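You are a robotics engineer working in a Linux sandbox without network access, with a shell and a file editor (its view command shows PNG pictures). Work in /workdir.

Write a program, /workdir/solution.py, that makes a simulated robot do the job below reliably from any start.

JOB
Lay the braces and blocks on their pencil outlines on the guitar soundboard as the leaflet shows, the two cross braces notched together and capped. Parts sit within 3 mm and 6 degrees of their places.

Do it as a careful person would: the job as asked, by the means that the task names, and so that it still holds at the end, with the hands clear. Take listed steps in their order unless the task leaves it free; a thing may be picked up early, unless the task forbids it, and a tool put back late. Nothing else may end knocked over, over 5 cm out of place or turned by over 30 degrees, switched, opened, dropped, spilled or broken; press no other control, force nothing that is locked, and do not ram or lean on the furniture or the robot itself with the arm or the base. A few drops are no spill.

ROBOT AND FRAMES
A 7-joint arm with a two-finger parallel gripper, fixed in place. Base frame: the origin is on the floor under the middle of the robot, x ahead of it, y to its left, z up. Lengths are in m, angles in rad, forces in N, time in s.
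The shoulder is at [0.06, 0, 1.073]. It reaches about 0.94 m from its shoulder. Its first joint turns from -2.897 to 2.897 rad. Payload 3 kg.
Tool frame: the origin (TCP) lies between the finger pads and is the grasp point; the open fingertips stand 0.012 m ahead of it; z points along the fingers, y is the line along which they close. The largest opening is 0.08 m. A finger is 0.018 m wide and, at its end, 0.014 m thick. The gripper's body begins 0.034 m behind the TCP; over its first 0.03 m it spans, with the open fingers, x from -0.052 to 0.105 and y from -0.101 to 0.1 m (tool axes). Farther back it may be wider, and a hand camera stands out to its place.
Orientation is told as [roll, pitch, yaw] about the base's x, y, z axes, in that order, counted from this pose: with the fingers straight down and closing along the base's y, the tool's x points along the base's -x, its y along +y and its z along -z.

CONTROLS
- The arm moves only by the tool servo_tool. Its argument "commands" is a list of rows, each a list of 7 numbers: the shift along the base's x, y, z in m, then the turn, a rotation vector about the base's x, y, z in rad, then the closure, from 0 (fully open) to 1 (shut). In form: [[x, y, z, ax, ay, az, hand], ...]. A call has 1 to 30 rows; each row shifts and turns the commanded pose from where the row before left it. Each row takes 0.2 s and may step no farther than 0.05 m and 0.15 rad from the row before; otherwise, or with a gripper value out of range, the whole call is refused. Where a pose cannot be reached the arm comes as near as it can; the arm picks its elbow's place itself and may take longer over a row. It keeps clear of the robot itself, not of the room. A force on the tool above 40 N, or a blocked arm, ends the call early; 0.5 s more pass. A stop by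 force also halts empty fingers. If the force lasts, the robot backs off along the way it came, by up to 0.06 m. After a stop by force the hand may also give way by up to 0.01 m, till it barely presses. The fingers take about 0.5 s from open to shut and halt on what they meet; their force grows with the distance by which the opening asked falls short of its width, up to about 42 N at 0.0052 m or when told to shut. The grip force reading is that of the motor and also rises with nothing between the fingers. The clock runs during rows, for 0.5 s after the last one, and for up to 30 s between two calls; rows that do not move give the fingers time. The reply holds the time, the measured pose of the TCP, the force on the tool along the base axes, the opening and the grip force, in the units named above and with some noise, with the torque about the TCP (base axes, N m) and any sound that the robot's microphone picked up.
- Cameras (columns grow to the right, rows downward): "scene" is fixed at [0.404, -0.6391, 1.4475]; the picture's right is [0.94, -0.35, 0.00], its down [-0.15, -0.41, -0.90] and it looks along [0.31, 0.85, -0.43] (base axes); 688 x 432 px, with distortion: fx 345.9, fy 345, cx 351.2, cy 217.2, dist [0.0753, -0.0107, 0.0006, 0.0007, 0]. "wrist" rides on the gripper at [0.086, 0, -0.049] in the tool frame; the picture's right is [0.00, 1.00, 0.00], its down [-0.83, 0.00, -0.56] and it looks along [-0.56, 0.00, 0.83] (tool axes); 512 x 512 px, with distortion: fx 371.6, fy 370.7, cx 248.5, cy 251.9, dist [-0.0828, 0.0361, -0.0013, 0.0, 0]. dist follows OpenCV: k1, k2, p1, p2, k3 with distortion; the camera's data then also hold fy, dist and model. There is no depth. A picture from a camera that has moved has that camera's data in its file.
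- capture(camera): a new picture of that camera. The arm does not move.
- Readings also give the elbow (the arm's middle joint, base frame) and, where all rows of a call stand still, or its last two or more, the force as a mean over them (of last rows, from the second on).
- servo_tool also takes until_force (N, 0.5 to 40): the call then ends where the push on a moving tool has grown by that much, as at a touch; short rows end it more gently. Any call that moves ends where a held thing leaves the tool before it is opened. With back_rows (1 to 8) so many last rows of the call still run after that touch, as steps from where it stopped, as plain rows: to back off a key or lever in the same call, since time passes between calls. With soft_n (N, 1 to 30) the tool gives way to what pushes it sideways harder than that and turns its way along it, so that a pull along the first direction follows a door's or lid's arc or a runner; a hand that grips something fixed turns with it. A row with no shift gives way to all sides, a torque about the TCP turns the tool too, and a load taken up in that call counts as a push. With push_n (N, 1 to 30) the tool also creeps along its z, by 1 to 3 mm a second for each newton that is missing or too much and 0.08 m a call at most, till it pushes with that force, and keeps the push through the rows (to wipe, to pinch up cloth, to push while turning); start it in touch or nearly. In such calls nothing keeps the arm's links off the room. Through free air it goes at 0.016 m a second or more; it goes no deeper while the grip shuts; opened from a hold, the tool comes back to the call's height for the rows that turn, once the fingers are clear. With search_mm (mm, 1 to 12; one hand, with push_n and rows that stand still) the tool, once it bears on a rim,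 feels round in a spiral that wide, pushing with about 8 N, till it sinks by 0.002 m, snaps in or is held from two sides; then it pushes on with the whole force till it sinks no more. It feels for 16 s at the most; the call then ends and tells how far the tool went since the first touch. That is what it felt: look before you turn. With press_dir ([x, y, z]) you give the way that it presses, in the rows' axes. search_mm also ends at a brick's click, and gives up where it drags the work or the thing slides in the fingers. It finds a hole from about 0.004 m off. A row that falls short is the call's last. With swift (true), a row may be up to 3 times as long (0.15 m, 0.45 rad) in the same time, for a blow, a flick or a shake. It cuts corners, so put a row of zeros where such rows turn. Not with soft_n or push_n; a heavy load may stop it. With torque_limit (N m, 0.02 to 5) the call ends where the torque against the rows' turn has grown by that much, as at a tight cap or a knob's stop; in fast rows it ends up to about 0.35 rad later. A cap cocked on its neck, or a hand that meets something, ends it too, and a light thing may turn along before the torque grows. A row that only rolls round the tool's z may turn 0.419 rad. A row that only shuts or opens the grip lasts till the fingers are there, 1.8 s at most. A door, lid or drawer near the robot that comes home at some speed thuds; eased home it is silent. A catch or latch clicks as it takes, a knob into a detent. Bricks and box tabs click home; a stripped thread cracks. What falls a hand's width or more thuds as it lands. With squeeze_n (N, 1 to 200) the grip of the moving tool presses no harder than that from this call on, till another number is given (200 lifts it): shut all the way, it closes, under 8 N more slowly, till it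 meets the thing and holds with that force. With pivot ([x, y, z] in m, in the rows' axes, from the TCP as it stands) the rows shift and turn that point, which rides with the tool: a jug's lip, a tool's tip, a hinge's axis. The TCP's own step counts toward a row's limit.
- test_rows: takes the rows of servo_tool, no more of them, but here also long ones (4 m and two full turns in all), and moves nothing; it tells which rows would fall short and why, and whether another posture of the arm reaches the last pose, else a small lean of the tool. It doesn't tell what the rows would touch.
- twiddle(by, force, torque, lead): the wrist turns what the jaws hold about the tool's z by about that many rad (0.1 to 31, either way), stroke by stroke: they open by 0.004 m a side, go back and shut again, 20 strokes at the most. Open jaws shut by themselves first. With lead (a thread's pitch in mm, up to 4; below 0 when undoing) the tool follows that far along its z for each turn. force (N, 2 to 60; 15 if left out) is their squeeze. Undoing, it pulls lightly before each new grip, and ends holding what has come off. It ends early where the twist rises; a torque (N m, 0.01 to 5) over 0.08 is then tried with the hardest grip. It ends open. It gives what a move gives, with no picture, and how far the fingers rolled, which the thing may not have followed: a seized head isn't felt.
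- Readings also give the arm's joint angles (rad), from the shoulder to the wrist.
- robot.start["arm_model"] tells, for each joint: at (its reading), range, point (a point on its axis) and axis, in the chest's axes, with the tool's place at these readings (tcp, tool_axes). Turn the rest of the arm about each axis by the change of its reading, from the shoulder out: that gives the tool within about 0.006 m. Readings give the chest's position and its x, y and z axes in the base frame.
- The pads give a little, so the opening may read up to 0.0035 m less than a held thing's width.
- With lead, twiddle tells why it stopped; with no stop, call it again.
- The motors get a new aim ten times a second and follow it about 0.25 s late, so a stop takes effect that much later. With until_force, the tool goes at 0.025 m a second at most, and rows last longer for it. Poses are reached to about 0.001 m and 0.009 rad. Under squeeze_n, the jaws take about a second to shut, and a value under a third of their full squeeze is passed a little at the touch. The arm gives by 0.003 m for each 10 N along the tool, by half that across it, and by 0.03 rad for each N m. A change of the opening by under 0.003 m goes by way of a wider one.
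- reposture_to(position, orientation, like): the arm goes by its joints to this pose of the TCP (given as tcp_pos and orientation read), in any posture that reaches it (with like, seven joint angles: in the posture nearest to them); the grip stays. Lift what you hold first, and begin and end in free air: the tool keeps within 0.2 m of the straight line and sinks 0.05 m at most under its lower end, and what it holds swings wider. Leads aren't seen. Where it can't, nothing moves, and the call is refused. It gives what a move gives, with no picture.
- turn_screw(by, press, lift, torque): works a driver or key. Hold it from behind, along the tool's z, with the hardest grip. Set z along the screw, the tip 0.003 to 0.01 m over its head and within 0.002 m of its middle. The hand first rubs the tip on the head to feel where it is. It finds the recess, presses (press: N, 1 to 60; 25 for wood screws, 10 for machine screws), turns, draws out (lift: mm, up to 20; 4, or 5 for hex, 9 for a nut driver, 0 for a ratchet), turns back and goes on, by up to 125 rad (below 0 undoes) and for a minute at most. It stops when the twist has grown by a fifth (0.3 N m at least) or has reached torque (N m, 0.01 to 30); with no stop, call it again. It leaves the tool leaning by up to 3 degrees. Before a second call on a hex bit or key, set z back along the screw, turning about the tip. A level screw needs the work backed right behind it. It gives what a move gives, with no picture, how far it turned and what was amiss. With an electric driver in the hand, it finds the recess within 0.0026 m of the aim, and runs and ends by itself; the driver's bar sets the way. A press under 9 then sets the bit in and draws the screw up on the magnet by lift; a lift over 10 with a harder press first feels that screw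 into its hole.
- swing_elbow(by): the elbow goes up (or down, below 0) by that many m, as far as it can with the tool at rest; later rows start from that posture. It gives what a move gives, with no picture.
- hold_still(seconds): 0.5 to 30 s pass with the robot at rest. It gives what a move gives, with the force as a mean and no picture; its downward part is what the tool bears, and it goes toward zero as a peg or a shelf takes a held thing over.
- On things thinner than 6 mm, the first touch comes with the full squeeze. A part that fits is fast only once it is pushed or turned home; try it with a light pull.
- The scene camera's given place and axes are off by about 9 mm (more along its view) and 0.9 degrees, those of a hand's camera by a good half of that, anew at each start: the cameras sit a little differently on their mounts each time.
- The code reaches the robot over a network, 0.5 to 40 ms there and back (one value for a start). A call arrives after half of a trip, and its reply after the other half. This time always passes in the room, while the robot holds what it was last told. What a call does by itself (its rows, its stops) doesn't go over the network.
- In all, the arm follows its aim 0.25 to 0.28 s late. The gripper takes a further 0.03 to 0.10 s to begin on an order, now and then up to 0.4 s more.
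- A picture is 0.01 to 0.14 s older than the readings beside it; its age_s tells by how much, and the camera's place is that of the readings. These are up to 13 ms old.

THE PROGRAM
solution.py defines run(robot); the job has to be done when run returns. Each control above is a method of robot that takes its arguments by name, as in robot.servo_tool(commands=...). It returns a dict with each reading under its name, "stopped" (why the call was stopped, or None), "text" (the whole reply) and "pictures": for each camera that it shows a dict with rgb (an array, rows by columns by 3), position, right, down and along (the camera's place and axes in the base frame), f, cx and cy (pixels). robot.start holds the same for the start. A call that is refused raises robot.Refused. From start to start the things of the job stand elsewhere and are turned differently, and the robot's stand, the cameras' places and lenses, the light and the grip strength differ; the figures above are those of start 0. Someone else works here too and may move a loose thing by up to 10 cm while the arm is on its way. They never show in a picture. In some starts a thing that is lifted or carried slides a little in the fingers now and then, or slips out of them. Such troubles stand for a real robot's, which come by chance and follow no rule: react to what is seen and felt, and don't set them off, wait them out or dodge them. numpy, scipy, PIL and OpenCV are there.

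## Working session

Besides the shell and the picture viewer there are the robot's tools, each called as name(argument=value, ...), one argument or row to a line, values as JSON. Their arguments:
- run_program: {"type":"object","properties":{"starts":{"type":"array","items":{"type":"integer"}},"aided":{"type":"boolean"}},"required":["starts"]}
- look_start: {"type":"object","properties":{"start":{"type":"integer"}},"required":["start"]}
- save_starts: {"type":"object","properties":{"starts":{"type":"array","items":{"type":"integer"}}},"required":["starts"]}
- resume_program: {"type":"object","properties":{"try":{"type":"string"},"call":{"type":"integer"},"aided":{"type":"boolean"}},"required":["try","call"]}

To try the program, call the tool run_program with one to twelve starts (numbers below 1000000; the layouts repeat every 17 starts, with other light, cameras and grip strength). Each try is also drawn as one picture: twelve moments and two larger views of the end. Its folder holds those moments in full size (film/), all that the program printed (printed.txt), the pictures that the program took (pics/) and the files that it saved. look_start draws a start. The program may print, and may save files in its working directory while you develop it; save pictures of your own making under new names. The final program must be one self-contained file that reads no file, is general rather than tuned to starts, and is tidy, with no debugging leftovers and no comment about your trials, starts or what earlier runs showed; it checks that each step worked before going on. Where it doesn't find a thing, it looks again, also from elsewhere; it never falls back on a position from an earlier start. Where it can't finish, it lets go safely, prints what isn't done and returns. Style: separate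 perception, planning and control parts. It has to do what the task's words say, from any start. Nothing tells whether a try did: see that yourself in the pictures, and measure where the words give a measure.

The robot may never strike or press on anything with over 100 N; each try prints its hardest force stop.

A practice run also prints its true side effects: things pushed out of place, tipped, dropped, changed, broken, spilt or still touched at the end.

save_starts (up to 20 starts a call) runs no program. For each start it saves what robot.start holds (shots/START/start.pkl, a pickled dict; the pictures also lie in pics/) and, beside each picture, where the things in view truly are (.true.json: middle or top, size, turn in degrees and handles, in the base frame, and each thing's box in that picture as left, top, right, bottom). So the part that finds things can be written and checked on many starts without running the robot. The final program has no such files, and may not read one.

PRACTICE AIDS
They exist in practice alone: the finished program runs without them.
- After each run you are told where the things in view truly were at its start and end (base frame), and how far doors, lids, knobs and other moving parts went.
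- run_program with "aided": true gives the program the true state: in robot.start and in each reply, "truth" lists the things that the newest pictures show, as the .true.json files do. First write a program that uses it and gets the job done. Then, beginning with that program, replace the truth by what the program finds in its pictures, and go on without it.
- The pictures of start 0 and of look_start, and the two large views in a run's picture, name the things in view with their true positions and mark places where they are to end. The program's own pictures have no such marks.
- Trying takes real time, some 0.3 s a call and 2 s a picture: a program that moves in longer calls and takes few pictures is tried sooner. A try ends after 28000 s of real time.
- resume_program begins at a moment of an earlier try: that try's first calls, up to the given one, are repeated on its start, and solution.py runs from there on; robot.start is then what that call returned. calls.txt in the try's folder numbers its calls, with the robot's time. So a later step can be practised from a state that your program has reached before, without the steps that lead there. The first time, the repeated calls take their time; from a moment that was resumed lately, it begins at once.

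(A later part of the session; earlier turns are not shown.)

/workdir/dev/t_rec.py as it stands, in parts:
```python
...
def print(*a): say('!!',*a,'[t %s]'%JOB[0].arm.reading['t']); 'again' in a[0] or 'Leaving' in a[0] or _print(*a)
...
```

```bash
cd /workdir && grep -v -E "servo_tool$|capture$" runs/020_start38/calls.txt | head; sed -n 1,10p runs/020_start38/log.txt | cut -c1-150;  sed -n 74,84p runs/020_start38/log.txt | cut -c1-150; cat runs/020_start38/printed.txt | cut -c1-200; ls runs/020_start38/film
```

```text
66 68.2 s swing_elbow
80 80.1 s swing_elbow
216 366.4 s swing_elbow
335 549.5 s swing_elbow
337 551.0 s swing_elbow
354 569.4 s swing_elbow
367 593.3 s swing_elbow
395 632.9 s swing_elbow
650 1010.8 s swing_elbow
survey 17 parts
  examined finger brace [ 122.5 -286.7   -7. ] yaw 179.9 tilt 0.0 fit 0.71 err [0.1 0.3 0.2] 0 t 131.8 pic 28
TIPPING finger brace
  take finger brace [-0.   0.  13.5] lean 0/0 open 0.018 cost 0.1 to [ 123. -278.  -12.]
   feel False [-0.16  0.13  1.22] [-0.17  0.12  0.09] [-0.1, 0.0, 0.1]
   feel False [0.74 0.73 0.52] [ 0.11 -0.29  0.09] [0.3, 0.1, 0.3]
  held w 5.1 f 20.6 [ 0.8 -0.  13.9]
   feel False [-0.35 -0.88  0.2 ] [ 0.34 -0.04 -0.05] [0.7, 0.9, 0.0]
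search_near ['finger brace [ 122.6 -283.    -9.1] yaw 179.8 tilt 90.0']
PLACE 11 finger brace
  examined short soundhole block [ 0.6 24.9  4.5] yaw 0.5 tilt 0.0 fit 0.63 err [0.6 0.1 0.7] 0 t 688.8 pic 74
RESULT short soundhole block True 4
  examined finger brace [ 97.2 -46.8   5. ] yaw -132.6 tilt 0.0 fit 0.55 err [0.1 0.2 0.2] 0 t 701.6 pic 77
TIPPING finger brace
  take finger brace [-0.   0.  13.5] lean 0/0 open 0.018 cost 0.0 to [ 123. -278.  -12.]
   feel False [1.28 0.06 0.52] [-0.08  0.08  0.03] [0.9, -0.3, -0.2]
   feel False [ 0.38 -0.44  0.22] [-0.08  0.08  0.03] [-0.1, 0.3, 0.5]
  held w 5.2 f 20.7 [-0.1 -0.  13.7]
   feel False [-0.95 -0.78  0.58] [ 0.17 -0.1  -0.09] [0.1, -0.3, 0.8]
search_near ['finger brace [ 122.4 -278.8   -7.1] yaw 179.7 tilt 0.6']
PLACE 11 finger brace
Not laid: wide flat brace, bridge plate, soundhole strip, soundhole strip, lower cross brace, upper cross brace, lap cap, thick upper bar, long tone bar, long tone bar, finger brace, finger brace, fin
tries [24, 24, 16, 24, 24, 24, 24, 24, 24, 24, 24, 24, 24, 24, 24, 24, 24] pics 112 MB 259 cpu 237
00_0s.png
01_33s.png
02_55s.png
03_116s.png
04_174s.png
05_236s.png
06_351s.png
07_437s.png
08_602s.png
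09_828s.png
10_926s.png
11_1072s.png
```

```bash
cd /workdir && grep -n "examined" runs/020_start38/log.txt | awk '{print $(NF-2), $NF}' | tr '\n' ';'; cat > solution.py <<'E'
def run(robot):
    print(robot.start.get("text","")[:900])
E
```

```text
131.8 28;209.4 37;250.3 40;315.5 44;377.2 48;422.3 52;437.4 55;494.8 59;520.5 62;580.9 66;637.8 70;688.8 74;701.6 77;773.6 86;818.2 90;833.4 93;888.6 97;913.2 100;966.5 104;1021.6 108;1071.6 112;
```

resume_program(
  try="020_start38",
  call=337,
)

```text
start 38: the program ran to its end; ended at 552 s after 0 calls; force stops 0; side effects: none; picture: runs/021_start38/film.png
truly, at the start (base frame, m): rosewood bridge plate middle [0.632, 0.362, 0.762], turned -88.0 degrees; wide flat brace middle [0.615, 0.407, 0.762], turned 2.0 degrees; soundhole strip middle [0.484, 0.402, 0.763], turned 2.0 degrees; soundhole strip middle [0.414, 0.399, 0.763], turned 2.0 degrees; short soundhole block middle [0.387, 0.539, 0.744], turned -178.0 degrees; lower cross brace middle [0.508, 0.476, 0.76], turned -5.0 degrees; upper cross brace middle [0.518, 0.575, 0.747], turned -177.0 degrees; rosewood lap cap middle [0.497, 0.356, 0.762], turned 2.0 degrees; thick upper bar middle [0.592, -0.337, 0.76], turned 0.0 degrees; long tone bar middle [0.592, -0.295, 0.758], turned 0.0 degrees; long tone bar middle [0.592, -0.253, 0.758], turned 0.0 degrees; neck block middle [0.396, -0.303, 0.78], turned 61.0 degrees; tail block middle [0.74, -0.229, 0.768], turned -90.0 degrees; finger brace middle [0.657, -0.199, 0.757], turned 0.0 degrees; finger brace middle [0.577, -0.199, 0.757], turned 0.0 degrees; finger brace middle [0.497, -0.199, 0.757], turned 0.0 degrees
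truly, at the end (base frame, m): rosewood bridge plate middle [0.632, 0.362, 0.762], turned -88.0 degrees; wide flat brace middle [0.615, 0.407, 0.762], turned 2.0 degrees; short soundhole block middle [0.656, -0.191, 0.755], turned -5.0 degrees; lower cross brace middle [0.508, 0.476, 0.76], turned -5.0 degrees; upper cross brace middle [0.518, 0.575, 0.747], turned -177.0 degrees; thick upper bar middle [0.593, -0.337, 0.76], turned 0.0 degrees; long tone bar middle [0.593, -0.295, 0.758], turned 0.0 degrees; long tone bar middle [0.593, -0.253, 0.758], turned 0.0 degrees; neck block middle [0.397, -0.302, 0.78], turned 61.0 degrees; tail block middle [0.74, -0.229, 0.768], turned -90.0 degrees; finger brace middle [0.66, -0.181, 0.755], turned -5.0 degrees; finger brace middle [0.578, -0.199, 0.757], turned 0.0 degrees; finger brace middle [0.498, -0.199, 0.757], turned 0.0 degrees; finger brace middle [0.418, -0.198, 0.757], turned 0.0 degrees; tone bar board middle [0.538, -0.265, 0.746], turned -90.0 degrees; yellow scrap tray middle [0.665, -0.432, 0.753], turned -90.0 degrees
t: 552.2
tcp_pos: [0.3975, -0.2988, 0.8553]
orientation: [-0.003, 0.0, 1.065]
wrist_force: [0.3, 0.4, -0.5]
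moment: [0.02, 0.01, -0.03]
width: 0.0003
grip_force: 15.6
joint angles: [-1.539, 0.197, 0.766, 2.56, -0.311, 0.456, -1.567]
elbow: [0.1216, -0.1186, 1.3679]
out of reach, approached as far as the arm can: row 1
chest position: [0.0001, 0.0, 1.073]
chest axes: [[1.0, 0.0, 0.0], [0.0, 1.0, 0.0], [0.0, 0.0, 1.0]]
```

```bash
cd /workdir; wc -l src/*.py; cat dev/build.sh; cat dev/t_rec.py; cat dev/t_drop.py; ls runs | tail -30
```

```text
   134 src/00_head.py
   148 src/10_drawing.py
   245 src/20_camera.py
   353 src/30_parts.py
    96 src/40_bench.py
   105 src/50_reach.py
   538 src/55_room.py
   161 src/60_control.py
   148 src/65_scout.py
   180 src/67_hands.py
   117 src/70_job.py
  2225 total
#!/bin/bash
cd /workdir; cat src/*.py "$@" > solution.py; python3 -m py_compile solution.py
import pickle,time,resource
np.set_printoptions(suppress=True,linewidth=190,precision=2)
LOG=[];TAG=['cal'];TRUTH=[[]];JOB=[None];VERB=[]
def say(*a):
    VERB.append(' '.join(map(str,a)))
def _picture(self):
    self.send([self.aim]*2)
    r=self.robot.capture(camera='wrist'); p=dict(r['pictures']['wrist'])
    TRUTH[0]=r.get('truth') or []
    LOG.append(dict(tag=TAG[0],pic=None,tool=self.pose,opening=self.opening,truth=r.get('truth'),joints=self.reading['joint angles'],aim=self.aim))
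    with open('pics.pkl','ab') as f: pickle.dump(p,f)
    return View(p,self.pose,self.opening)
Arm.picture=_picture
def _wrap(cls,name,before=None,after=None):
    f=getattr(cls,name)
    def g(self,*a,**k):
        if before: before(self,*a,**k)
        r=f(self,*a,**k)
        if after: after(self,r,*a,**k)
        return r
    setattr(cls,name,g)
def _true(pt):
    if not TRUTH[0]: return None
    return min(TRUTH[0],key=lambda t:np.linalg.norm(np.array(t.get('centre',(9,9,9)))-pt))
def _tag(n): TAG[0]=n
def _loc(p,board):
    loc=inverse(board)@p.pose
    return '%s %s yaw %.1f tilt %.1f'%(p.shape.name,(apply(inverse(board),p.middle)*1e3).round(1),np.degrees(np.arctan2(loc[1,0],loc[0,0])),np.degrees(np.arccos(np.clip(loc[2,2],-1,1))))
STATES=[]
def _state(s): STATES.append((len(LOG),[(p.shape.name,p.pose,p.sure) for p in s.parts],[(r.shape.size,r.pose) for r in s.bench.risers]))
_wrap(Scout,'survey',lambda s,*a:_tag('survey%d'%len(LOG) if s.parts else 'survey'),lambda s,r,*a:(say('survey',len(s.parts),'parts'),_state(s)))
_wrap(Scout,'search_near',lambda s,*a:_tag('near%d'%len(LOG)),lambda s,r,*a:say('search_near',[_loc(p,s.board) for p in r]))
_wrap(Scout,'review',lambda s,*a:(_tag('review%d'%len(LOG)),_state(s)),lambda s,r,*a:say('review changed',[p.shape.name for p in r]))
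_identify=identify
FIT=[0]
def identify(*a):
    r=_identify(*a); FIT[0]=r.fit
    if r.fit<CRISP_ENOUGH: say('  poor fit %.2f'%r.fit,'pic',len(LOG))
    return r
def _ex(s,r,p):
    t=_true(p.middle)
    say('  examined',_loc(p,s.board),'fit %.2f'%FIT[0],'err',t and ((p.middle-t['centre'])*1e3).round(1),t and t['tilt'],'t',s.arm.reading['t'],'pic',len(LOG))
_wrap(Scout,'examine',lambda s,p:(_tag('close%d'%len(LOG)),_state(s)),_ex)
def _take(s,g):
    _tag('take%d'%len(LOG)); _state(s.scout)
    say('  take',g.part.shape.name,(g.hold[:3,3]*1e3).round(1),'lean %.0f/%.0f'%tuple(np.degrees(np.arccos(np.clip(-(p@g.hold)[2,2],-1,1))) for p in (g.part.pose,g.goal)),'open %.3f cost %.1f'%(g.opening,g.cost),'to',(apply(inverse(s.scout.board),g.goal[:3,3])*1e3).round(0))
HELD=[None]
def _inhand(s,what):
    if s.arm.robot.start.get('truth') and INHAND:
        s.arm.picture(); t=_true(apply(s.arm.pose,HELD[0])); t and say('    in hand',what,t['name'],((apply(inverse(s.arm.pose),t['centre'])-HELD[0])*1e3).round(1),'tilt',t['tilt'],'w %.1f'%(s.arm.opening*1e3))
INHAND=False
def _held(s,r,g):
    HELD[0]=apply(r,g.part.shape.middle); say('  held w %.1f f %.1f'%(s.arm.opening*1e3,s.arm.reading['grip_force']),(r[:3,3]*1e3).round(1))
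_wrap(Handler,'take',_take,_held)
_wrap(Handler,'set_down',lambda s,*a:_inhand(s,'hover'))
_wrap(Handler,'mate',lambda s,*a:_inhand(s,'hover'))
_wrap(Arm,'feel',None,lambda s,r,g,*a:say('   feel',r,(-s.error(g)[0]*1e3).round(2),np.degrees(-s.error(g)[1]).round(2),s.reading['wrist_force']))
_wrap(Arm,'send',None,lambda s,r,*a,**k:r and ('until_force' not in k or 'left' in r) and say('   STOP',r,s.reading['t'],s.reading['wrist_force']))
_wrap(Job,'step',lambda s,n:say('PLACE',n,PLACES[n][0].name))
_print=print
def print(*a): say('!!',*a,'[t %s]'%JOB[0].arm.reading['t']); 'again' in a[0] or 'Leaving' in a[0] or _print(*a)
_wrap(Job,'__init__',None,lambda s,r,*a:JOB.__setitem__(0,s))
def dump():
    job=JOB[0]
    open('log.txt','w').write('\n'.join(VERB)+'\n')
    pickle.dump(dict(log=LOG,board=job.scout.board,truth=job.arm.robot.start.get('truth'),states=STATES,parts=[(p.shape.name,p.pose) for p in job.scout.parts]),open('rec.pkl','wb'))
    _print('tries',job.tries,'pics',len(LOG),'MB',resource.getrusage(resource.RUSAGE_SELF).ru_maxrss//1024,'cpu',round(time.process_time()))
_run=run
def run(robot):
    try: _run(robot)
    finally: dump()
_wrap(Handler,'drag',lambda s,r:(_tag('drag%d'%len(LOG)),say('  DRAG',_loc(r.part,s.scout.board),'->',_loc(Part(r.part.shape,r.goal),s.scout.board))))

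_rng=np.random.default_rng()
DROP=[False];DROPPED={}
def _arm_drop(s,g):
    n=DROPPED.get(g.part.shape.name,0)
    DROP[0]=n<1 and not lies_at(g.part,g.goal,0.02) and _rng.random()<P_DROP.get(g.part.shape.name,P_ELSE)
    if DROP[0]: DROPPED[g.part.shape.name]=n+1
P_DROP={};P_ELSE=0.22
_wrap(Handler,'carry',_arm_drop)
_travel=Arm.travel
def _drop_travel(self,route,step=0.045):
    if DROP[0] and self.held_width:
        DROP[0]=False
        poses=[self.aim]+list(route); way=[p for a,b in zip(poses,poses[1:]) for p in between(a,b,0.01,0.1)]
        k=int(_rng.integers(1,len(way)+1))
        _travel(self,way[:k:6]+[way[k-1]],step)
        say('   TESTDROP at',(apply(inverse(JOB[0].scout.board),self.pose[:3,3])*1e3).round())
        self.open_to(self.opening+0.006)
        raise Dropped('test drop')
    return _travel(self,route,step)
Arm.travel=_drop_travel
017_start41
017_start43
017_start44
017_start46
017_start47
017_start48
017_start50
018_start34
018_start38
018_start39
018_start40
018_start41
018_start42
018_start43
018_start45
018_start46
018_start47
018_start49
018_start50
019_start36
019_start37
019_start38
019_start41
019_start43
019_start46
020_start37
020_start38
020_start43
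020_start46
021_start38
```

```bash
cd /workdir; cat src/00_head.py src/60_control.py
```

```text
"""Lay the braces and blocks on their pencil outlines on a guitar soundboard.

The program has four parts: the job's drawing, perception, planning and control; the
job at the end strings them together in the leaflet's order.  Lengths are in m and angles
in rad unless a table says otherwise.  Poses are 4 x 4 matrices in the robot's base frame.
The board frame has its origin on the soundboard's face where the cross braces meet,
y toward the neck and z up.
"""
import functools
import itertools
from dataclasses import dataclass, field, replace

import cv2
import numpy as np
from scipy import ndimage
from scipy.spatial.transform import Rotation

MM = 0.001
UP = np.array([0.0, 0.0, 1.0])


class Trouble(Exception):
    """A step didn't go as planned."""


class FellShort(Trouble):
    """The arm didn't get to a pose."""


class Dropped(Exception):
    """A part has slipped out of the fingers."""


# ======================================================================================
# Geometry
# ======================================================================================

def frame(position=(0, 0, 0), axes=None):
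    pose = np.eye(4)
    pose[:3, 3] = position
    if axes is not None:
        pose[:3, :3] = axes
    return pose


def shift(x=0.0, y=0.0, z=0.0):
    return frame((x, y, z))


def turn(x=0.0, y=0.0, z=0.0):
    """The pose that turns by this rotation vector."""
    return frame(axes=cv2.Rodrigues(np.array([x, y, z], float))[0])


def twist(step):
    """The pose for a shift and a rotation vector, given as six numbers."""
    return shift(*step[:3]) @ turn(*step[3:6])


def inverse(pose):
    return frame(-pose[:3, :3].T @ pose[:3, 3], pose[:3, :3].T)


def apply(pose, points):
    return np.asarray(points, float) @ pose[:3, :3].T + pose[:3, 3]


def rotation_vector(axes):
    return Rotation.from_matrix(axes[:3, :3]).as_rotvec()


def wrap(angle):
    return (angle + np.pi) % (2 * np.pi) - np.pi


def unit(vectors):
    return vectors / np.maximum(np.linalg.norm(vectors, axis=-1, keepdims=True), 1e-12)


def at_height(points, z):
    points = np.asarray(points, float)
    return np.concatenate([points, np.full(points.shape[:-1] + (1,), z)], axis=-1)


def rectangle(length, width, x=0.0, y=0.0):
    return np.array([(1, 1), (-1, 1), (-1, -1), (1, -1)]) * (length / 2, width / 2) + (x, y)


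def circle(radius, x=0.0, y=0.0):
    angles = np.linspace(0, 2 * np.pi, 32, endpoint=False)
    return np.c_[x + radius * np.cos(angles), y + radius * np.sin(angles)]


def placed_outline(pose, polygon):
    return apply(pose, at_height(polygon, 0))[:, :2]


def along_outline(polygon, spacing):
    """Evenly spaced points on a closed polygon, and its direction at each."""
    points, directions = [], []
    for a, b in zip(polygon, np.roll(polygon, -1, axis=0)):
        count = max(1, int(np.linalg.norm(b - a) / spacing))
        points.append(a + np.outer((np.arange(count) + 0.5) / count, b - a))
        directions.append(np.tile(unit(b - a), (count, 1)))
    return np.vstack(points), np.vstack(directions)


def encloses(polygon, points):
    """Which of the points (x, y) lie inside the polygon."""
    spokes = (polygon - points[..., None, :]) @ (1, 1j) + 1e-9 * (1 + 1j)
    return np.abs(np.angle(np.roll(spokes, -1, axis=-1) / spokes).sum(axis=-1)) > np.pi


def fill(image, polygon, value):
    """Paint a polygon that is given in (column, row) pixels."""
    corners = np.round(np.clip(polygon, -1e5, 1e5) * 16).astype(np.int32)
    cv2.fillPoly(image, [corners], value, shift=4)


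def robust_fit(residuals, guess, prior, scale, rounds=4):
    """Gauss-Newton with Cauchy weights; prior is each number's spread about zero."""
    values = np.array(guess, float)
    for _ in range(rounds):
        errors = residuals(values)
        slopes = np.array([(residuals(values + 1e-6 * e) - errors) / 1e-6
                           for e in np.eye(len(values))]).T
        spread = max(scale, 2 * np.median(np.abs(errors)))
        weights = 1 / (spread ** 2 + errors ** 2)
        stiffness = 1 / np.square(prior)
        values -= np.linalg.solve(slopes.T @ (slopes * weights[:, None]) + np.diag(stiffness),
                                  slopes.T @ (weights * errors) + stiffness * values)
    return values


# ======================================================================================
# Control: the arm and the hand
# ======================================================================================

class Arm:
    """Moves the tool through poses, and keeps the last readings.

    Rows are steps of the commanded pose, which the robot doesn't tell; aim is an estimate
    of it, drawn toward the measured pose after each call.
    """

    def __init__(self, robot):
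        self.robot, self.kinematics = robot, Kinematics(robot.start)
        self.reading = robot.start
        self.aim = self.pose
        self.closure = max(0.0, 1 - self.opening / FULL_OPENING)
        self.held_width = None

    @property
    def pose(self):
        axes = Rotation.from_euler("xyz", self.reading["orientation"]).as_matrix()
        return frame(self.reading["tcp_pos"], axes) @ FINGERS_DOWN

    @property
    def opening(self):
        return self.reading["width"]

    def error(self, goal):
        """The shift and the turn that are left to the goal."""
        return goal[:3, 3] - self.pose[:3, 3], rotation_vector(goal @ inverse(self.pose))

    def send(self, path, **options):
        """One call along a path that begins at the aim; tells why it was stopped, if it was."""
        rows = [[*(b[:3, 3] - a[:3, 3]), *rotation_vector(b @ inverse(a)), self.closure] for a, b in zip(path, path[1:])]
        try:
            self.reading = self.robot.servo_tool(commands=np.array(rows).tolist(), **options)
        except self.robot.Refused as refusal:
            raise Trouble(f"a move was refused: {refusal}") from refusal
        stopped, (gap, spin) = self.reading["stopped"], self.error(path[-1])
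        travel = np.abs(path[-1] - path[0]).max()
        if stopped or np.linalg.norm(gap) > 4 * MM or np.linalg.norm(spin) > 0.03:
            share = 1
        else:
            share = 0 if travel == 0 else 0.35 if travel < 0.03 else 0.1
        self.aim = frame(path[-1][:3, 3] - share * gap, (turn(*-share * spin) @ path[-1])[:3, :3])
        if self.held_width and ("left the tool" in (stopped or "") or self.opening < 0.4 * self.held_width):
            self.held_width = None
            raise Dropped("the part slipped out of the fingers")
        return stopped

    def follow(self, poses, step=0.045, **options):
        """Go through the poses on straight lines; tells why it was stopped, if it was."""
        for _ in range(12):
            path, reached = [self.aim], 0
            for pose in poses:
                path += between(path[-1], pose, step)
                reached += len(path) <= 31
            stopped = self.send(path[:31], **options)
            poses = poses[reached:]
            if stopped or not poses:
                return stopped
        raise FellShort("the arm makes no headway")

    def go(self, poses, step=0.045):
        """Move through free air."""
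        for last_try in (False, True):
            stopped = self.follow(poses, step)
            if stopped:
                raise Trouble(f"the arm was stopped: {stopped}")
            gap, spin = self.error(poses[-1])
            if np.linalg.norm(gap) < 0.008 and np.linalg.norm(spin) < 0.06:
                return
            if last_try or np.linalg.norm(gap) > 0.04:
                self.kinematics.missed += poses[-1:] * (not self.tangled)
                raise FellShort("the arm fell short")
            poses = poses[-1:]

    def rise(self, height, step=0.006):
        self.follow([shift(z=height) @ self.aim], step)

    def travel(self, route, step=0.045):
        """Go along a route leg by leg, keeping the elbow up."""
        for goal in route:
            legs = between(self.aim, goal, 0.35, 1.3)
            for pose in legs if np.abs(goal - self.aim).max() > 0.003 else []:
                self.go([pose], step)
                _, shoulder, swing, elbow = self.reading["joint angles"][:4]
                if abs(swing) > 0.7 and abs(np.sin(swing) * shoulder) > 0.1 and elbow < 2.9:
                    self.try_to(self.robot.swing_elbow, by=0.3)

    def try_to(self, control, **arguments):
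        """Call a control that changes the arm's posture; tells whether it was taken."""
        try:
            self.reading = control(**arguments)
        except self.robot.Refused:
            return False
        self.aim = self.pose
        return True

    @property
    def tangled(self):
        """Whether the joints have drifted far from the plain posture."""
        return abs(self.reading["joint angles"][2]) > 1.5

    def untangle(self, bearing):
        """Go up into free air, and into the plain posture over the bench at this bearing."""
        home = tool_pose(apply(turn(z=bearing), (0.42, 0, -0.07)) + SHOULDER, bearing + 0.5)
        self.rise(LIFT)
        self.follow([stood_off(shift(z=max(0, 0.95 - self.pose[2, 3])) @ self.aim)], 0.03)
        self.follow([frame(home[:3, 3], (turn(z=bearing - azimuth(self.aim[:3, 3])) @ self.aim)[:3, :3])], 0.03)
        if not self.try_to(self.robot.reposture_to, position=home[:3, 3].tolist(), orientation=[0, 0, bearing + 0.5],
                           like=self.kinematics.posture(home).tolist()):
            self.follow([home], 0.03)

    def settle(self, goal, within, tries=5):
        """The joints stick a little, so nudge the tool till it rests near enough."""
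        for _ in range(tries):
            self.go([goal])
            gap, spin = self.error(goal)
            if np.abs(gap).max() < within and np.abs(spin).max() < 0.008:
                return

    def feel(self, goal, force, step=0.001):
        """Creep toward the goal till something bears on the tool; tells whether something did."""
        return self.follow([goal], step, until_force=force) is not None

    def open_to(self, opening):
        self.closure, self.held_width = float(np.clip(1 - opening / FULL_OPENING, 0, 1)), None
        self.send([self.aim] * 3)

    def shut(self, squeeze):
        self.closure = 1.0
        self.send([self.aim] * 5, squeeze_n=squeeze)
        for _ in range(3):
            before = self.opening
            if not self.send([self.aim] * 2) and before - self.opening < 0.7 * MM:
                break
        self.held_width = self.opening

    def move_to(self, goal, room, points, step=0.045):
        """Travel to the goal over all that is in the room; points are what moves with the tool."""
        for last_try in (False, True):
            if last_try or self.tangled:
                self.untangle(azimuth(room.bench.board[:3, 3]))
            route = plan_route(self.kinematics, room, self.aim, goal, points)
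            try:
                if route is None:
                    raise FellShort("there is no way for the arm")
                return self.travel(route, step)
            except FellShort:
                if last_try:
                    raise

    def hand_points(self):
        return np.vstack([HAND_BODY, finger_points(0, round(self.opening, 2) + 0.005)])

    def picture(self):
        self.send([self.aim] * 2)
        return View(self.robot.capture(camera="wrist")["pictures"]["wrist"], self.pose, self.opening)
```

```bash
cd /workdir; cat src/65_scout.py src/67_hands.py src/70_job.py
```

```text
# ======================================================================================
# Control: taking the camera round
# ======================================================================================

CRISP_ENOUGH = 0.3


class Scout:
    """Looks with the hand camera, and keeps what is known of the bench and the parts."""

    def __init__(self, arm):
        self.arm, self.parts, self.doubted, self.mirages = arm, [], [], []
        self.calibration = self.board = self.bench = None

    def others(self, part):
        return [other for other in self.parts if other is not part]

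    def room(self, without=None):
        return Room(self.bench, self.others(without))

    def find_board(self):
        """Find the soundboard in the scene camera's picture, then measure it from all sides."""
        arm = self.arm
        scene = View(arm.robot.start["pictures"]["scene"])
        for aside in (0.9, -0.9, None):
            try:
                self.measure_board(find_soundboard(scene, shift(SHOULDER[0], 0, USUAL_HEIGHT), 0.85)[1])
                return
            except Trouble:
                if aside is None:
                    raise
            arm.travel([shift(z=0.1) @ arm.aim, tool_pose(SHOULDER + apply(turn(z=aside), (0.4, 0, 0.1)), aside)])
            scene = View(arm.robot.capture(camera="scene")["pictures"]["scene"])

    def measure_board(self, board):
        arm, bearing = self.arm, azimuth(board[:3, 3])
        arm.travel([shift(z=max(0, 1.08 - arm.pose[2, 3])) @ arm.pose, aimed_at(board[:3, 3], 0.38, bearing, 0.45)])
        views = [arm.picture()]
        score, board = find_soundboard(views[0], board, 0.12)
        if score < 0.4:
            raise Trouble("the soundboard isn't in view")
        for distance, heading, pitch in [(0.26, -1.5, 0), (0.22, -0.6, 0.45), (0.22, 0.3, 0), (0.26, 1.5, 0),
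                                         (0.30, 2.9, 0.1), (0.24, 1.2, 0.5)]:
            arm.travel([aimed_at(board[:3, 3], distance, bearing + heading, pitch)])
            views.append(arm.picture())
        self.calibration = Calibration(views, board)
        self.board = self.calibration.board
        self.bench = Bench(self.board)

    def picture(self):
        view = self.calibration.correct(self.arm.picture())
        self.bench.mark_relief(view)
        return view

    def look(self, eye, target):
        """The view from about there, in a list; the list is empty if the arm can't get there."""
        arm, room = self.arm, self.room()
        tool = plan_view(arm.kinematics, room, arm.aim, eye, target, arm.hand_points())
        try:
            if tool is not None:
                arm.move_to(tool, room, arm.hand_points())
                return [self.picture()]
        except Trouble as trouble:
            print(f"Leaving out a view: {trouble}.")
        return []

    def look_round(self, axes, distance, bearings):
        """Views of a level frame's origin from these sides."""
        return [view for bearing in bearings for view in
                self.look(apply(axes @ turn(z=bearing), distance * np.array([0.57, 0, 0.82])), axes[:3, 3])]

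    def survey(self, keep=(), height=0.34):
        """Go over the whole bench, and find everything anew but the parts to keep."""
        self.arm.open_to(FULL_OPENING)
        views = []
        for row, x in enumerate((0.13, -0.02, -0.17)):
            for y in np.linspace(-0.55, 0.55, round(2.04 / height))[::1 - 2 * (row % 2)]:
                views += self.look(apply(self.board, (x, 0.93 * y, height)), apply(self.board, (1.15 * x + 0.03, y, 0)))
        risers, self.bench = self.bench.risers, Bench(self.board, views)
        for view in views:
            self.bench.mark_relief(view)
        for riser in risers:
            self.bench.add_riser(riser)
        self.parts, self.doubted, self.mirages = list(keep), [], []
        self.search(views)

    def search(self, views, around=(0, 0, 0), reach=np.inf):
        """Enter the missing parts that these views show, this near to a point."""
        def within(points):
            return np.linalg.norm((apply(self.board, points) - around)[:, :2], axis=1).min() < reach

        wanted = [shape for shape, _ in PLACES]
        for part in self.parts:
            if part.shape in wanted:
                wanted.remove(part.shape)
        found = find_parts(views, self.bench, wanted, self.parts + self.mirages, within)
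        for part in found:
            self.parts.append(set_level(part, self.bench, 4 * MM) or part)
            self.bench.note_riser_under(self.parts[-1])
        return found

    def search_near(self, point):
        self.arm.open_to(FULL_OPENING)
        axes = shift(*point[:2], self.board[2, 3]) @ turn(z=azimuth(point))
        return self.search(self.look_round(axes, 0.3, (-2.5, -1.3, 0, 1.3, 2.5)), point, 0.17)

    def examine(self, part):
        """Measure a part from three sides; if it is gone, look for it round about.

        What the wide views show again and the close ones don't bear out is a mirage.
        """
        distance = max(0.16, 0.85 * part.shape.size[0]) + part.shape.size[2]
        for _ in range(3):
            views = self.look_round(part.level, distance, (1.9, 0.3, -1.25))
            found = identify(part, views, self.others(part) + self.bench.risers, self.bench)
            if found.fit < CRISP_ENOUGH:
                break
            off_centre = np.linalg.norm(found.middle - part.middle) > 0.015
            part.shape, part.pose, part.sure = found.shape, found.pose, not off_centre
            if part.sure:
                return self.bench.note_riser_under(part)
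        self.parts.remove(part)
        if any(overlap(part, other) for other in self.doubted):
            self.mirages.append(part)
        self.doubted.append(part)
        self.search_near(part.middle)
        raise Trouble(f"the {part.shape.name} isn't where it was seen")

    def still_there(self, part):
        """Whether a picture from where the arm is shows the part where it was measured."""
        views, others = [self.picture()], self.others(part) + self.bench.risers
        check = fit_part(part, views, others, RESTING * 0.1, (10, 6, 4))
        return check.fit > 0.3 and part.shape.distance(slid_into_place(check, views, others).pose, part.pose) < 4 * MM

    def review(self, parts):
        """Those of the parts on the soundboard that views all round it don't show as they were."""
        self.arm.open_to(FULL_OPENING)
        views = [view for y, bearings in ((0.1, (0.2, 1.6, 2.9)), (-0.1, (3.4, -1.6, -0.2)))
                 for view in self.look_round(self.board @ shift(y=y), 0.27, bearings)]
        changed = []
        for part in parts:
            others = self.others(part)
            check = fit_part(fit_part(part, views, others, RESTING, (6, 4)), views, others, RESTING, (3, 2, 1.5), sharp=True)
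            if crispness(check, views, others) < CRISP_ENOUGH or not lies_at(check, part.pose, MM):
                changed.append(part)
        return changed


# ======================================================================================
# Control: handling the parts
# ======================================================================================

SQUEEZE = 20
HOVER = 0.028


class NotchSearch:
    """The odds for where the notches meet, as shifts along the two braces, after each tap."""

    SHIFTS = np.arange(-0.008, 0.0081, 0.0001)

    def __init__(self):
        prior = (1 + np.square(self.SHIFTS / (0.9 * MM))) ** -1.5
        self.odds, self.half_in = np.outer(prior, prior), False

    def best(self):
        chances = ndimage.gaussian_filter(self.odds, 2.5)
        return self.SHIFTS[list(np.unravel_index(chances.argmax(), chances.shape))]

    def missed(self, shifts, half_in):
        """One notch alone lets the brace in halfway; from then on the lower brace follows that way."""
        first, second = 0.9 * np.exp(-np.square((self.SHIFTS - np.array(shifts)[:, None]) / (0.35 * MM)))
        first = first[:, None]
        if not half_in:
            self.odds *= (1 - first) * (1 - second)
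        elif self.half_in:
            self.odds *= 1 - first * second - 0.1 * np.maximum(first, second)
        else:
            self.odds *= first * (1 - second) + second * (1 - first) + 0.003
        self.half_in = half_in


class Handler:
    """Picks parts up and lays them down."""

    def __init__(self, arm, scout):
        self.arm, self.scout = arm, scout

    def carry(self, move):
        """Make the move; a part that can't be laid at its goal goes back to where it was."""
        part = move.part
        try:
            held = self.take(move)
        except Trouble:
            part.setbacks.append((Move, move.pick))
            raise
        try:
            try:
                self.bring(move, held)
            except Trouble:
                self.put_back(move, held)
                raise
        except Dropped:
            spot = self.arm.pose[:3, 3]
            self.scout.parts.remove(part)
            self.arm.rise(0.05)
            self.scout.search_near(spot)
            raise

    def approach(self, part, pick, opening):
        """Bring the open fingers down on both sides of the part."""
        arm = self.arm
        arm.move_to(overlooking(pick), self.scout.room(), arm.hand_points())
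        arm.open_to(opening)
        if not self.scout.still_there(part):
            raise Trouble(f"the {part.shape.name} has been moved")
        if not np.allclose(overlooking(pick)[:2], pick[:2]):
            arm.go([shift(z=LIFT) @ pick], 0.005)
        depth = part.corners[:, 2].max() - apply(pick, finger_points(opening, opening))[:, 2].min()
        above = shift(z=min(0.006 + depth, arm.pose[2, 3] - pick[2, 3])) @ pick
        if not (touched := arm.feel(above, 5, 0.005)):
            arm.settle(above, 0.8 * MM)
            touched = arm.feel(pick, 3, 0.002) or arm.error(pick)[0][2] < -MM and arm.feel(pick, 3, 0.002)
        if touched and arm.error(pick)[0][2] < -2 * MM:
            arm.rise(LIFT)
            raise Trouble(f"the fingers met something over the {part.shape.name}")

    def take(self, move):
        """Grip the part; gives its pose in the tool's frame."""
        arm, part = self.arm, move.part
        self.approach(part, move.pick, move.opening)
        arm.shut(SQUEEZE)
        widest = np.hypot(*part.shape.size[1:]) if move.askew else move.width
        if not move.width - 3.5 * MM < arm.opening < widest + 0.55 * MM:
            self.let_go(move.opening)
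            raise Trouble(f"the fingers didn't shut on the {part.shape.name}")
        return inverse(move.hold) if move.askew else inverse(arm.pose) @ centred(part, arm.pose)

    def bring(self, move, held):
        arm, part, room = self.arm, move.part, self.scout.room(without=move.part)
        place = move.goal @ inverse(held)
        lower = next((other for other in self.scout.parts if part.shape is UPPER and other.shape is LOWER
                      and np.linalg.norm(lap(other.pose) - lap(move.goal)) < SLIDE_REACH), None)
        if lies_at(part, move.goal, SLIDE_REACH):
            self.slide(place)
        elif lower:
            over = shift(*(lap(lower.pose) - lap(move.goal))[:2]) @ place
            self.lift_to(shift(z=HOVER) @ over, room, held, part)
            self.mate(over, np.array([move.goal[:3, 0], lower.pose[:3, 0]]))
            self.slide(place)
        else:
            aside = roomy_side(room, move)
            self.lift_to(shift(z=HOVER) @ aside @ place, room, held, part)
            self.set_down(place, aside)
        part.pose = shift(z=move.goal[2, 3] - (arm.pose @ held)[2, 3]) @ arm.pose @ held
        part.pose = (set_level(part, self.scout.bench, 0.012) or part).pose
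        if lower:
            lower.pose = shift(*(lap(part.pose) - lap(lower.pose))[:2]) @ lower.pose
        spare = next((s for s in (0.012, 0.008) if room.admits(place, move.width, move.width + s + 0.002)
                      and not room.crowds(place, move.width, move.width + s)), RELEASE_GAP)
        self.let_go(max(move.width, arm.opening) + spare)

    def put_back(self, move, held):
        """Set the held part down where it was taken, or failing that, right under the hand."""
        arm, part = self.arm, move.part
        place = part.pose @ inverse(held)
        try:
            self.lift_to(shift(z=HOVER) @ place, self.scout.room(without=part), held, part)
        except Trouble:
            place = shift(z=self.scout.board[2, 3] + BENCH_Z - (arm.pose @ held)[2, 3]) @ arm.pose
        arm.feel(shift(z=-0.006) @ place, 2.5, 0.002)
        part.pose = arm.pose @ held
        self.let_go(move.opening)

    def lift_to(self, goal, room, held, part):
        arm = self.arm
        arm.rise(LIFT, 0.005)
        arm.move_to(goal, room, np.vstack([arm.hand_points(), apply(held, part.shape.skin(0.003))]), 0.03)

    def set_down(self, place, aside):
        arm = self.arm
        touched = arm.feel(shift(z=0.005) @ aside @ place, 3, 0.002)
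        for _ in range(4):
            height = arm.pose[2, 3] - place[2, 3] + 0.003 if touched else 0.005
            arm.settle(shift(z=height) @ place, 0.6 * MM)
            touched = arm.feel(shift(z=-0.006) @ place, 2.5)
            if np.abs(arm.error(place)[0][:2]).max() < 0.8 * MM:
                break

    def slide(self, place):
        """Shift the held part to its place while it barely clears the soundboard."""
        arm = self.arm
        for _ in range(4):
            gap, spin = arm.error(place)
            if np.abs(gap[:2]).max() < 0.5 * MM and abs(spin[2]) < 0.01:
                break
            arm.settle(shift(z=1.5 * MM - gap[2]) @ place, 0.4 * MM)
            arm.feel(shift(z=-0.003) @ place, 2.5)

    def mate(self, place, directions):
        """Tap the upper cross brace on the lower one till both notches take."""
        arm, search, height = self.arm, NotchSearch(), HOVER - 0.006
        for _ in range(40):
            target = shift(*search.best() @ directions) @ place
            arm.settle(shift(z=height) @ target, 0.4 * MM, tries=4)
            arm.feel(shift(z=-0.003) @ target, 3)
            gap = -arm.error(place)[0]
            if gap[2] < 3.5 * MM:
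                return
            search.missed(np.linalg.solve(directions[:, :2].T, gap[:2]), half_in=gap[2] < 12 * MM)
            height = gap[2] + 0.002
        raise Trouble("the notches don't meet")

    def drag(self, drag):
        arm = self.arm
        drag.part.setbacks.append((Drag, drag.start))
        self.approach(drag.part, shift(z=0.003) @ drag.start, drag.opening)
        if arm.feel(shift(z=-0.003) @ drag.start, 2.5):
            arm.follow([shift(*(drag.end - drag.start)[:3, 3]) @ arm.aim], 0.002, push_n=4)
            drag.part.pose = drag.goal
        arm.rise(LIFT)
        arm.open_to(FULL_OPENING)

    def let_go(self, opening):
        self.arm.open_to(min(opening, FULL_OPENING))
        self.arm.rise(LIFT)


# ======================================================================================
# The job
# ======================================================================================

TRIES = 24                  # steps that are spent on one place before it is given up
CLOSE, CLOSE_ENOUGH = 1.3 * MM, 2.1 * MM


class Job:
    def __init__(self, robot):
        self.arm = Arm(robot)
        self.scout = Scout(self.arm)
        self.handler = Handler(self.arm, self.scout)
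        self.laid = {}
        self.tries, self.layings = [0] * len(PLACES), [0] * len(PLACES)
        self.moves = self.surveys = 0

    def work(self):
        """Lay all parts, then look them over and put them right till nothing more needs moving."""
        self.scout.find_board()
        self.scout.survey()
        self.fill_places()
        for _ in range(5):
            moves = self.moves
            self.review()
            self.fill_places()
            if self.moves == moves:
                return

    def fill_places(self):
        while (number := self.next_place()) is not None:
            self.tries[number] += 1
            known = len(self.scout.parts)
            try:
                self.step(number)
            except (Trouble, Dropped) as trouble:
                print(f"Trying again: {trouble}.")
                if isinstance(trouble, Dropped):
                    self.review()
                    if len(self.scout.parts) < known:
                        self.survey_again()
            self.laid = {n: part for n, part in self.laid.items() if part in self.scout.parts}

    def review(self):
        """Look the laid parts over; those that may have changed are no longer counted as laid."""
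        changed = self.scout.review(list(self.laid.values())) if self.laid else []
        for number in [n for n, part in self.laid.items() if part in changed]:
            del self.laid[number]
            self.tries[number] = min(self.tries[number], TRIES - 2)

    def survey_again(self):
        """Find the loose parts anew, from other places than the last time."""
        self.surveys += 1
        self.scout.survey(self.laid.values(), 0.26 if self.surveys % 2 else 0.31)

    def next_place(self):
        """The first open place in the leaflet's order that can be worked on."""
        for number, (shape, _) in enumerate(PLACES):
            if (number not in self.laid and self.tries[number] < TRIES
                    and (shape not in ON_THE_LAP or number - 1 in self.laid)):
                return number
        return None

    def step(self, number):
        """Measure the part for this place, and move it on unless it lies there."""
        scout, (shape, place) = self.scout, PLACES[number]
        goal = scout.board @ place
        part = self.choose(number, goal)
        scout.examine(part)
        if part.shape is not shape:
            return
        if lies_at(part, goal, CLOSE if self.layings[number] < 2 else CLOSE_ENOUGH):
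            self.laid[number], self.layings[number] = part, 2
            return
        measured = [part]
        while True:
            loose = [p for p in scout.parts if not any(p is q for n, q in self.laid.items() if n < number)]
            move = plan_move(self.arm.kinematics, scout.bench, scout.parts, loose, part, goal)
            if move is None:
                self.tries[number] += 5
                self.survey_again()
                raise Trouble(f"there is no way to hold the {shape.name}")
            unmeasured = [p for p in (move.part, move.support) if p and p not in measured]
            if not unmeasured:
                break
            scout.examine(unmeasured[0])
            measured.append(unmeasured[0])
        self.laid = {n: p for n, p in self.laid.items() if p is not move.part}
        self.moves += 1
        (self.handler.drag if isinstance(move, Drag) else self.handler.carry)(move)
        self.layings[number] += lies_at(part, goal, SLIDE_REACH)

    def choose(self, number, goal):
        """The nearest loose part that is, or may be, of the place's shape; the bench is searched if none is known."""
        shape = PLACES[number][0]
        kin = next((group for group in (*LOOKALIKES, NOTCHES) if shape in group), ())
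        for searched in (False, True):
            parts = [p for p in self.scout.parts if p not in self.laid.values()
                     and (p.shape is shape or p.shape in kin and not p.sure)
                     and not any(lies_at(p, self.scout.board @ place, SLIDE_REACH)
                                 for n, (other, place) in enumerate(PLACES) if n != number and other is p.shape)]
            if parts:
                return min(parts, key=lambda p: (p.shape is not shape, np.linalg.norm(p.middle - goal[:3, 3])))
            if not searched:
                self.survey_again()
        self.tries[number] += 5
        raise Trouble(f"no {shape.name} is in sight")


def run(robot):
    job = Job(robot)
    try:
        job.work()
    except Trouble as trouble:
        print(f"Stopped: {trouble}.")
    undone = [shape.name for number, (shape, _) in enumerate(PLACES) if number not in job.laid]
    print("Not laid: " + ", ".join(undone) if undone else "All parts lie on their outlines.")
```

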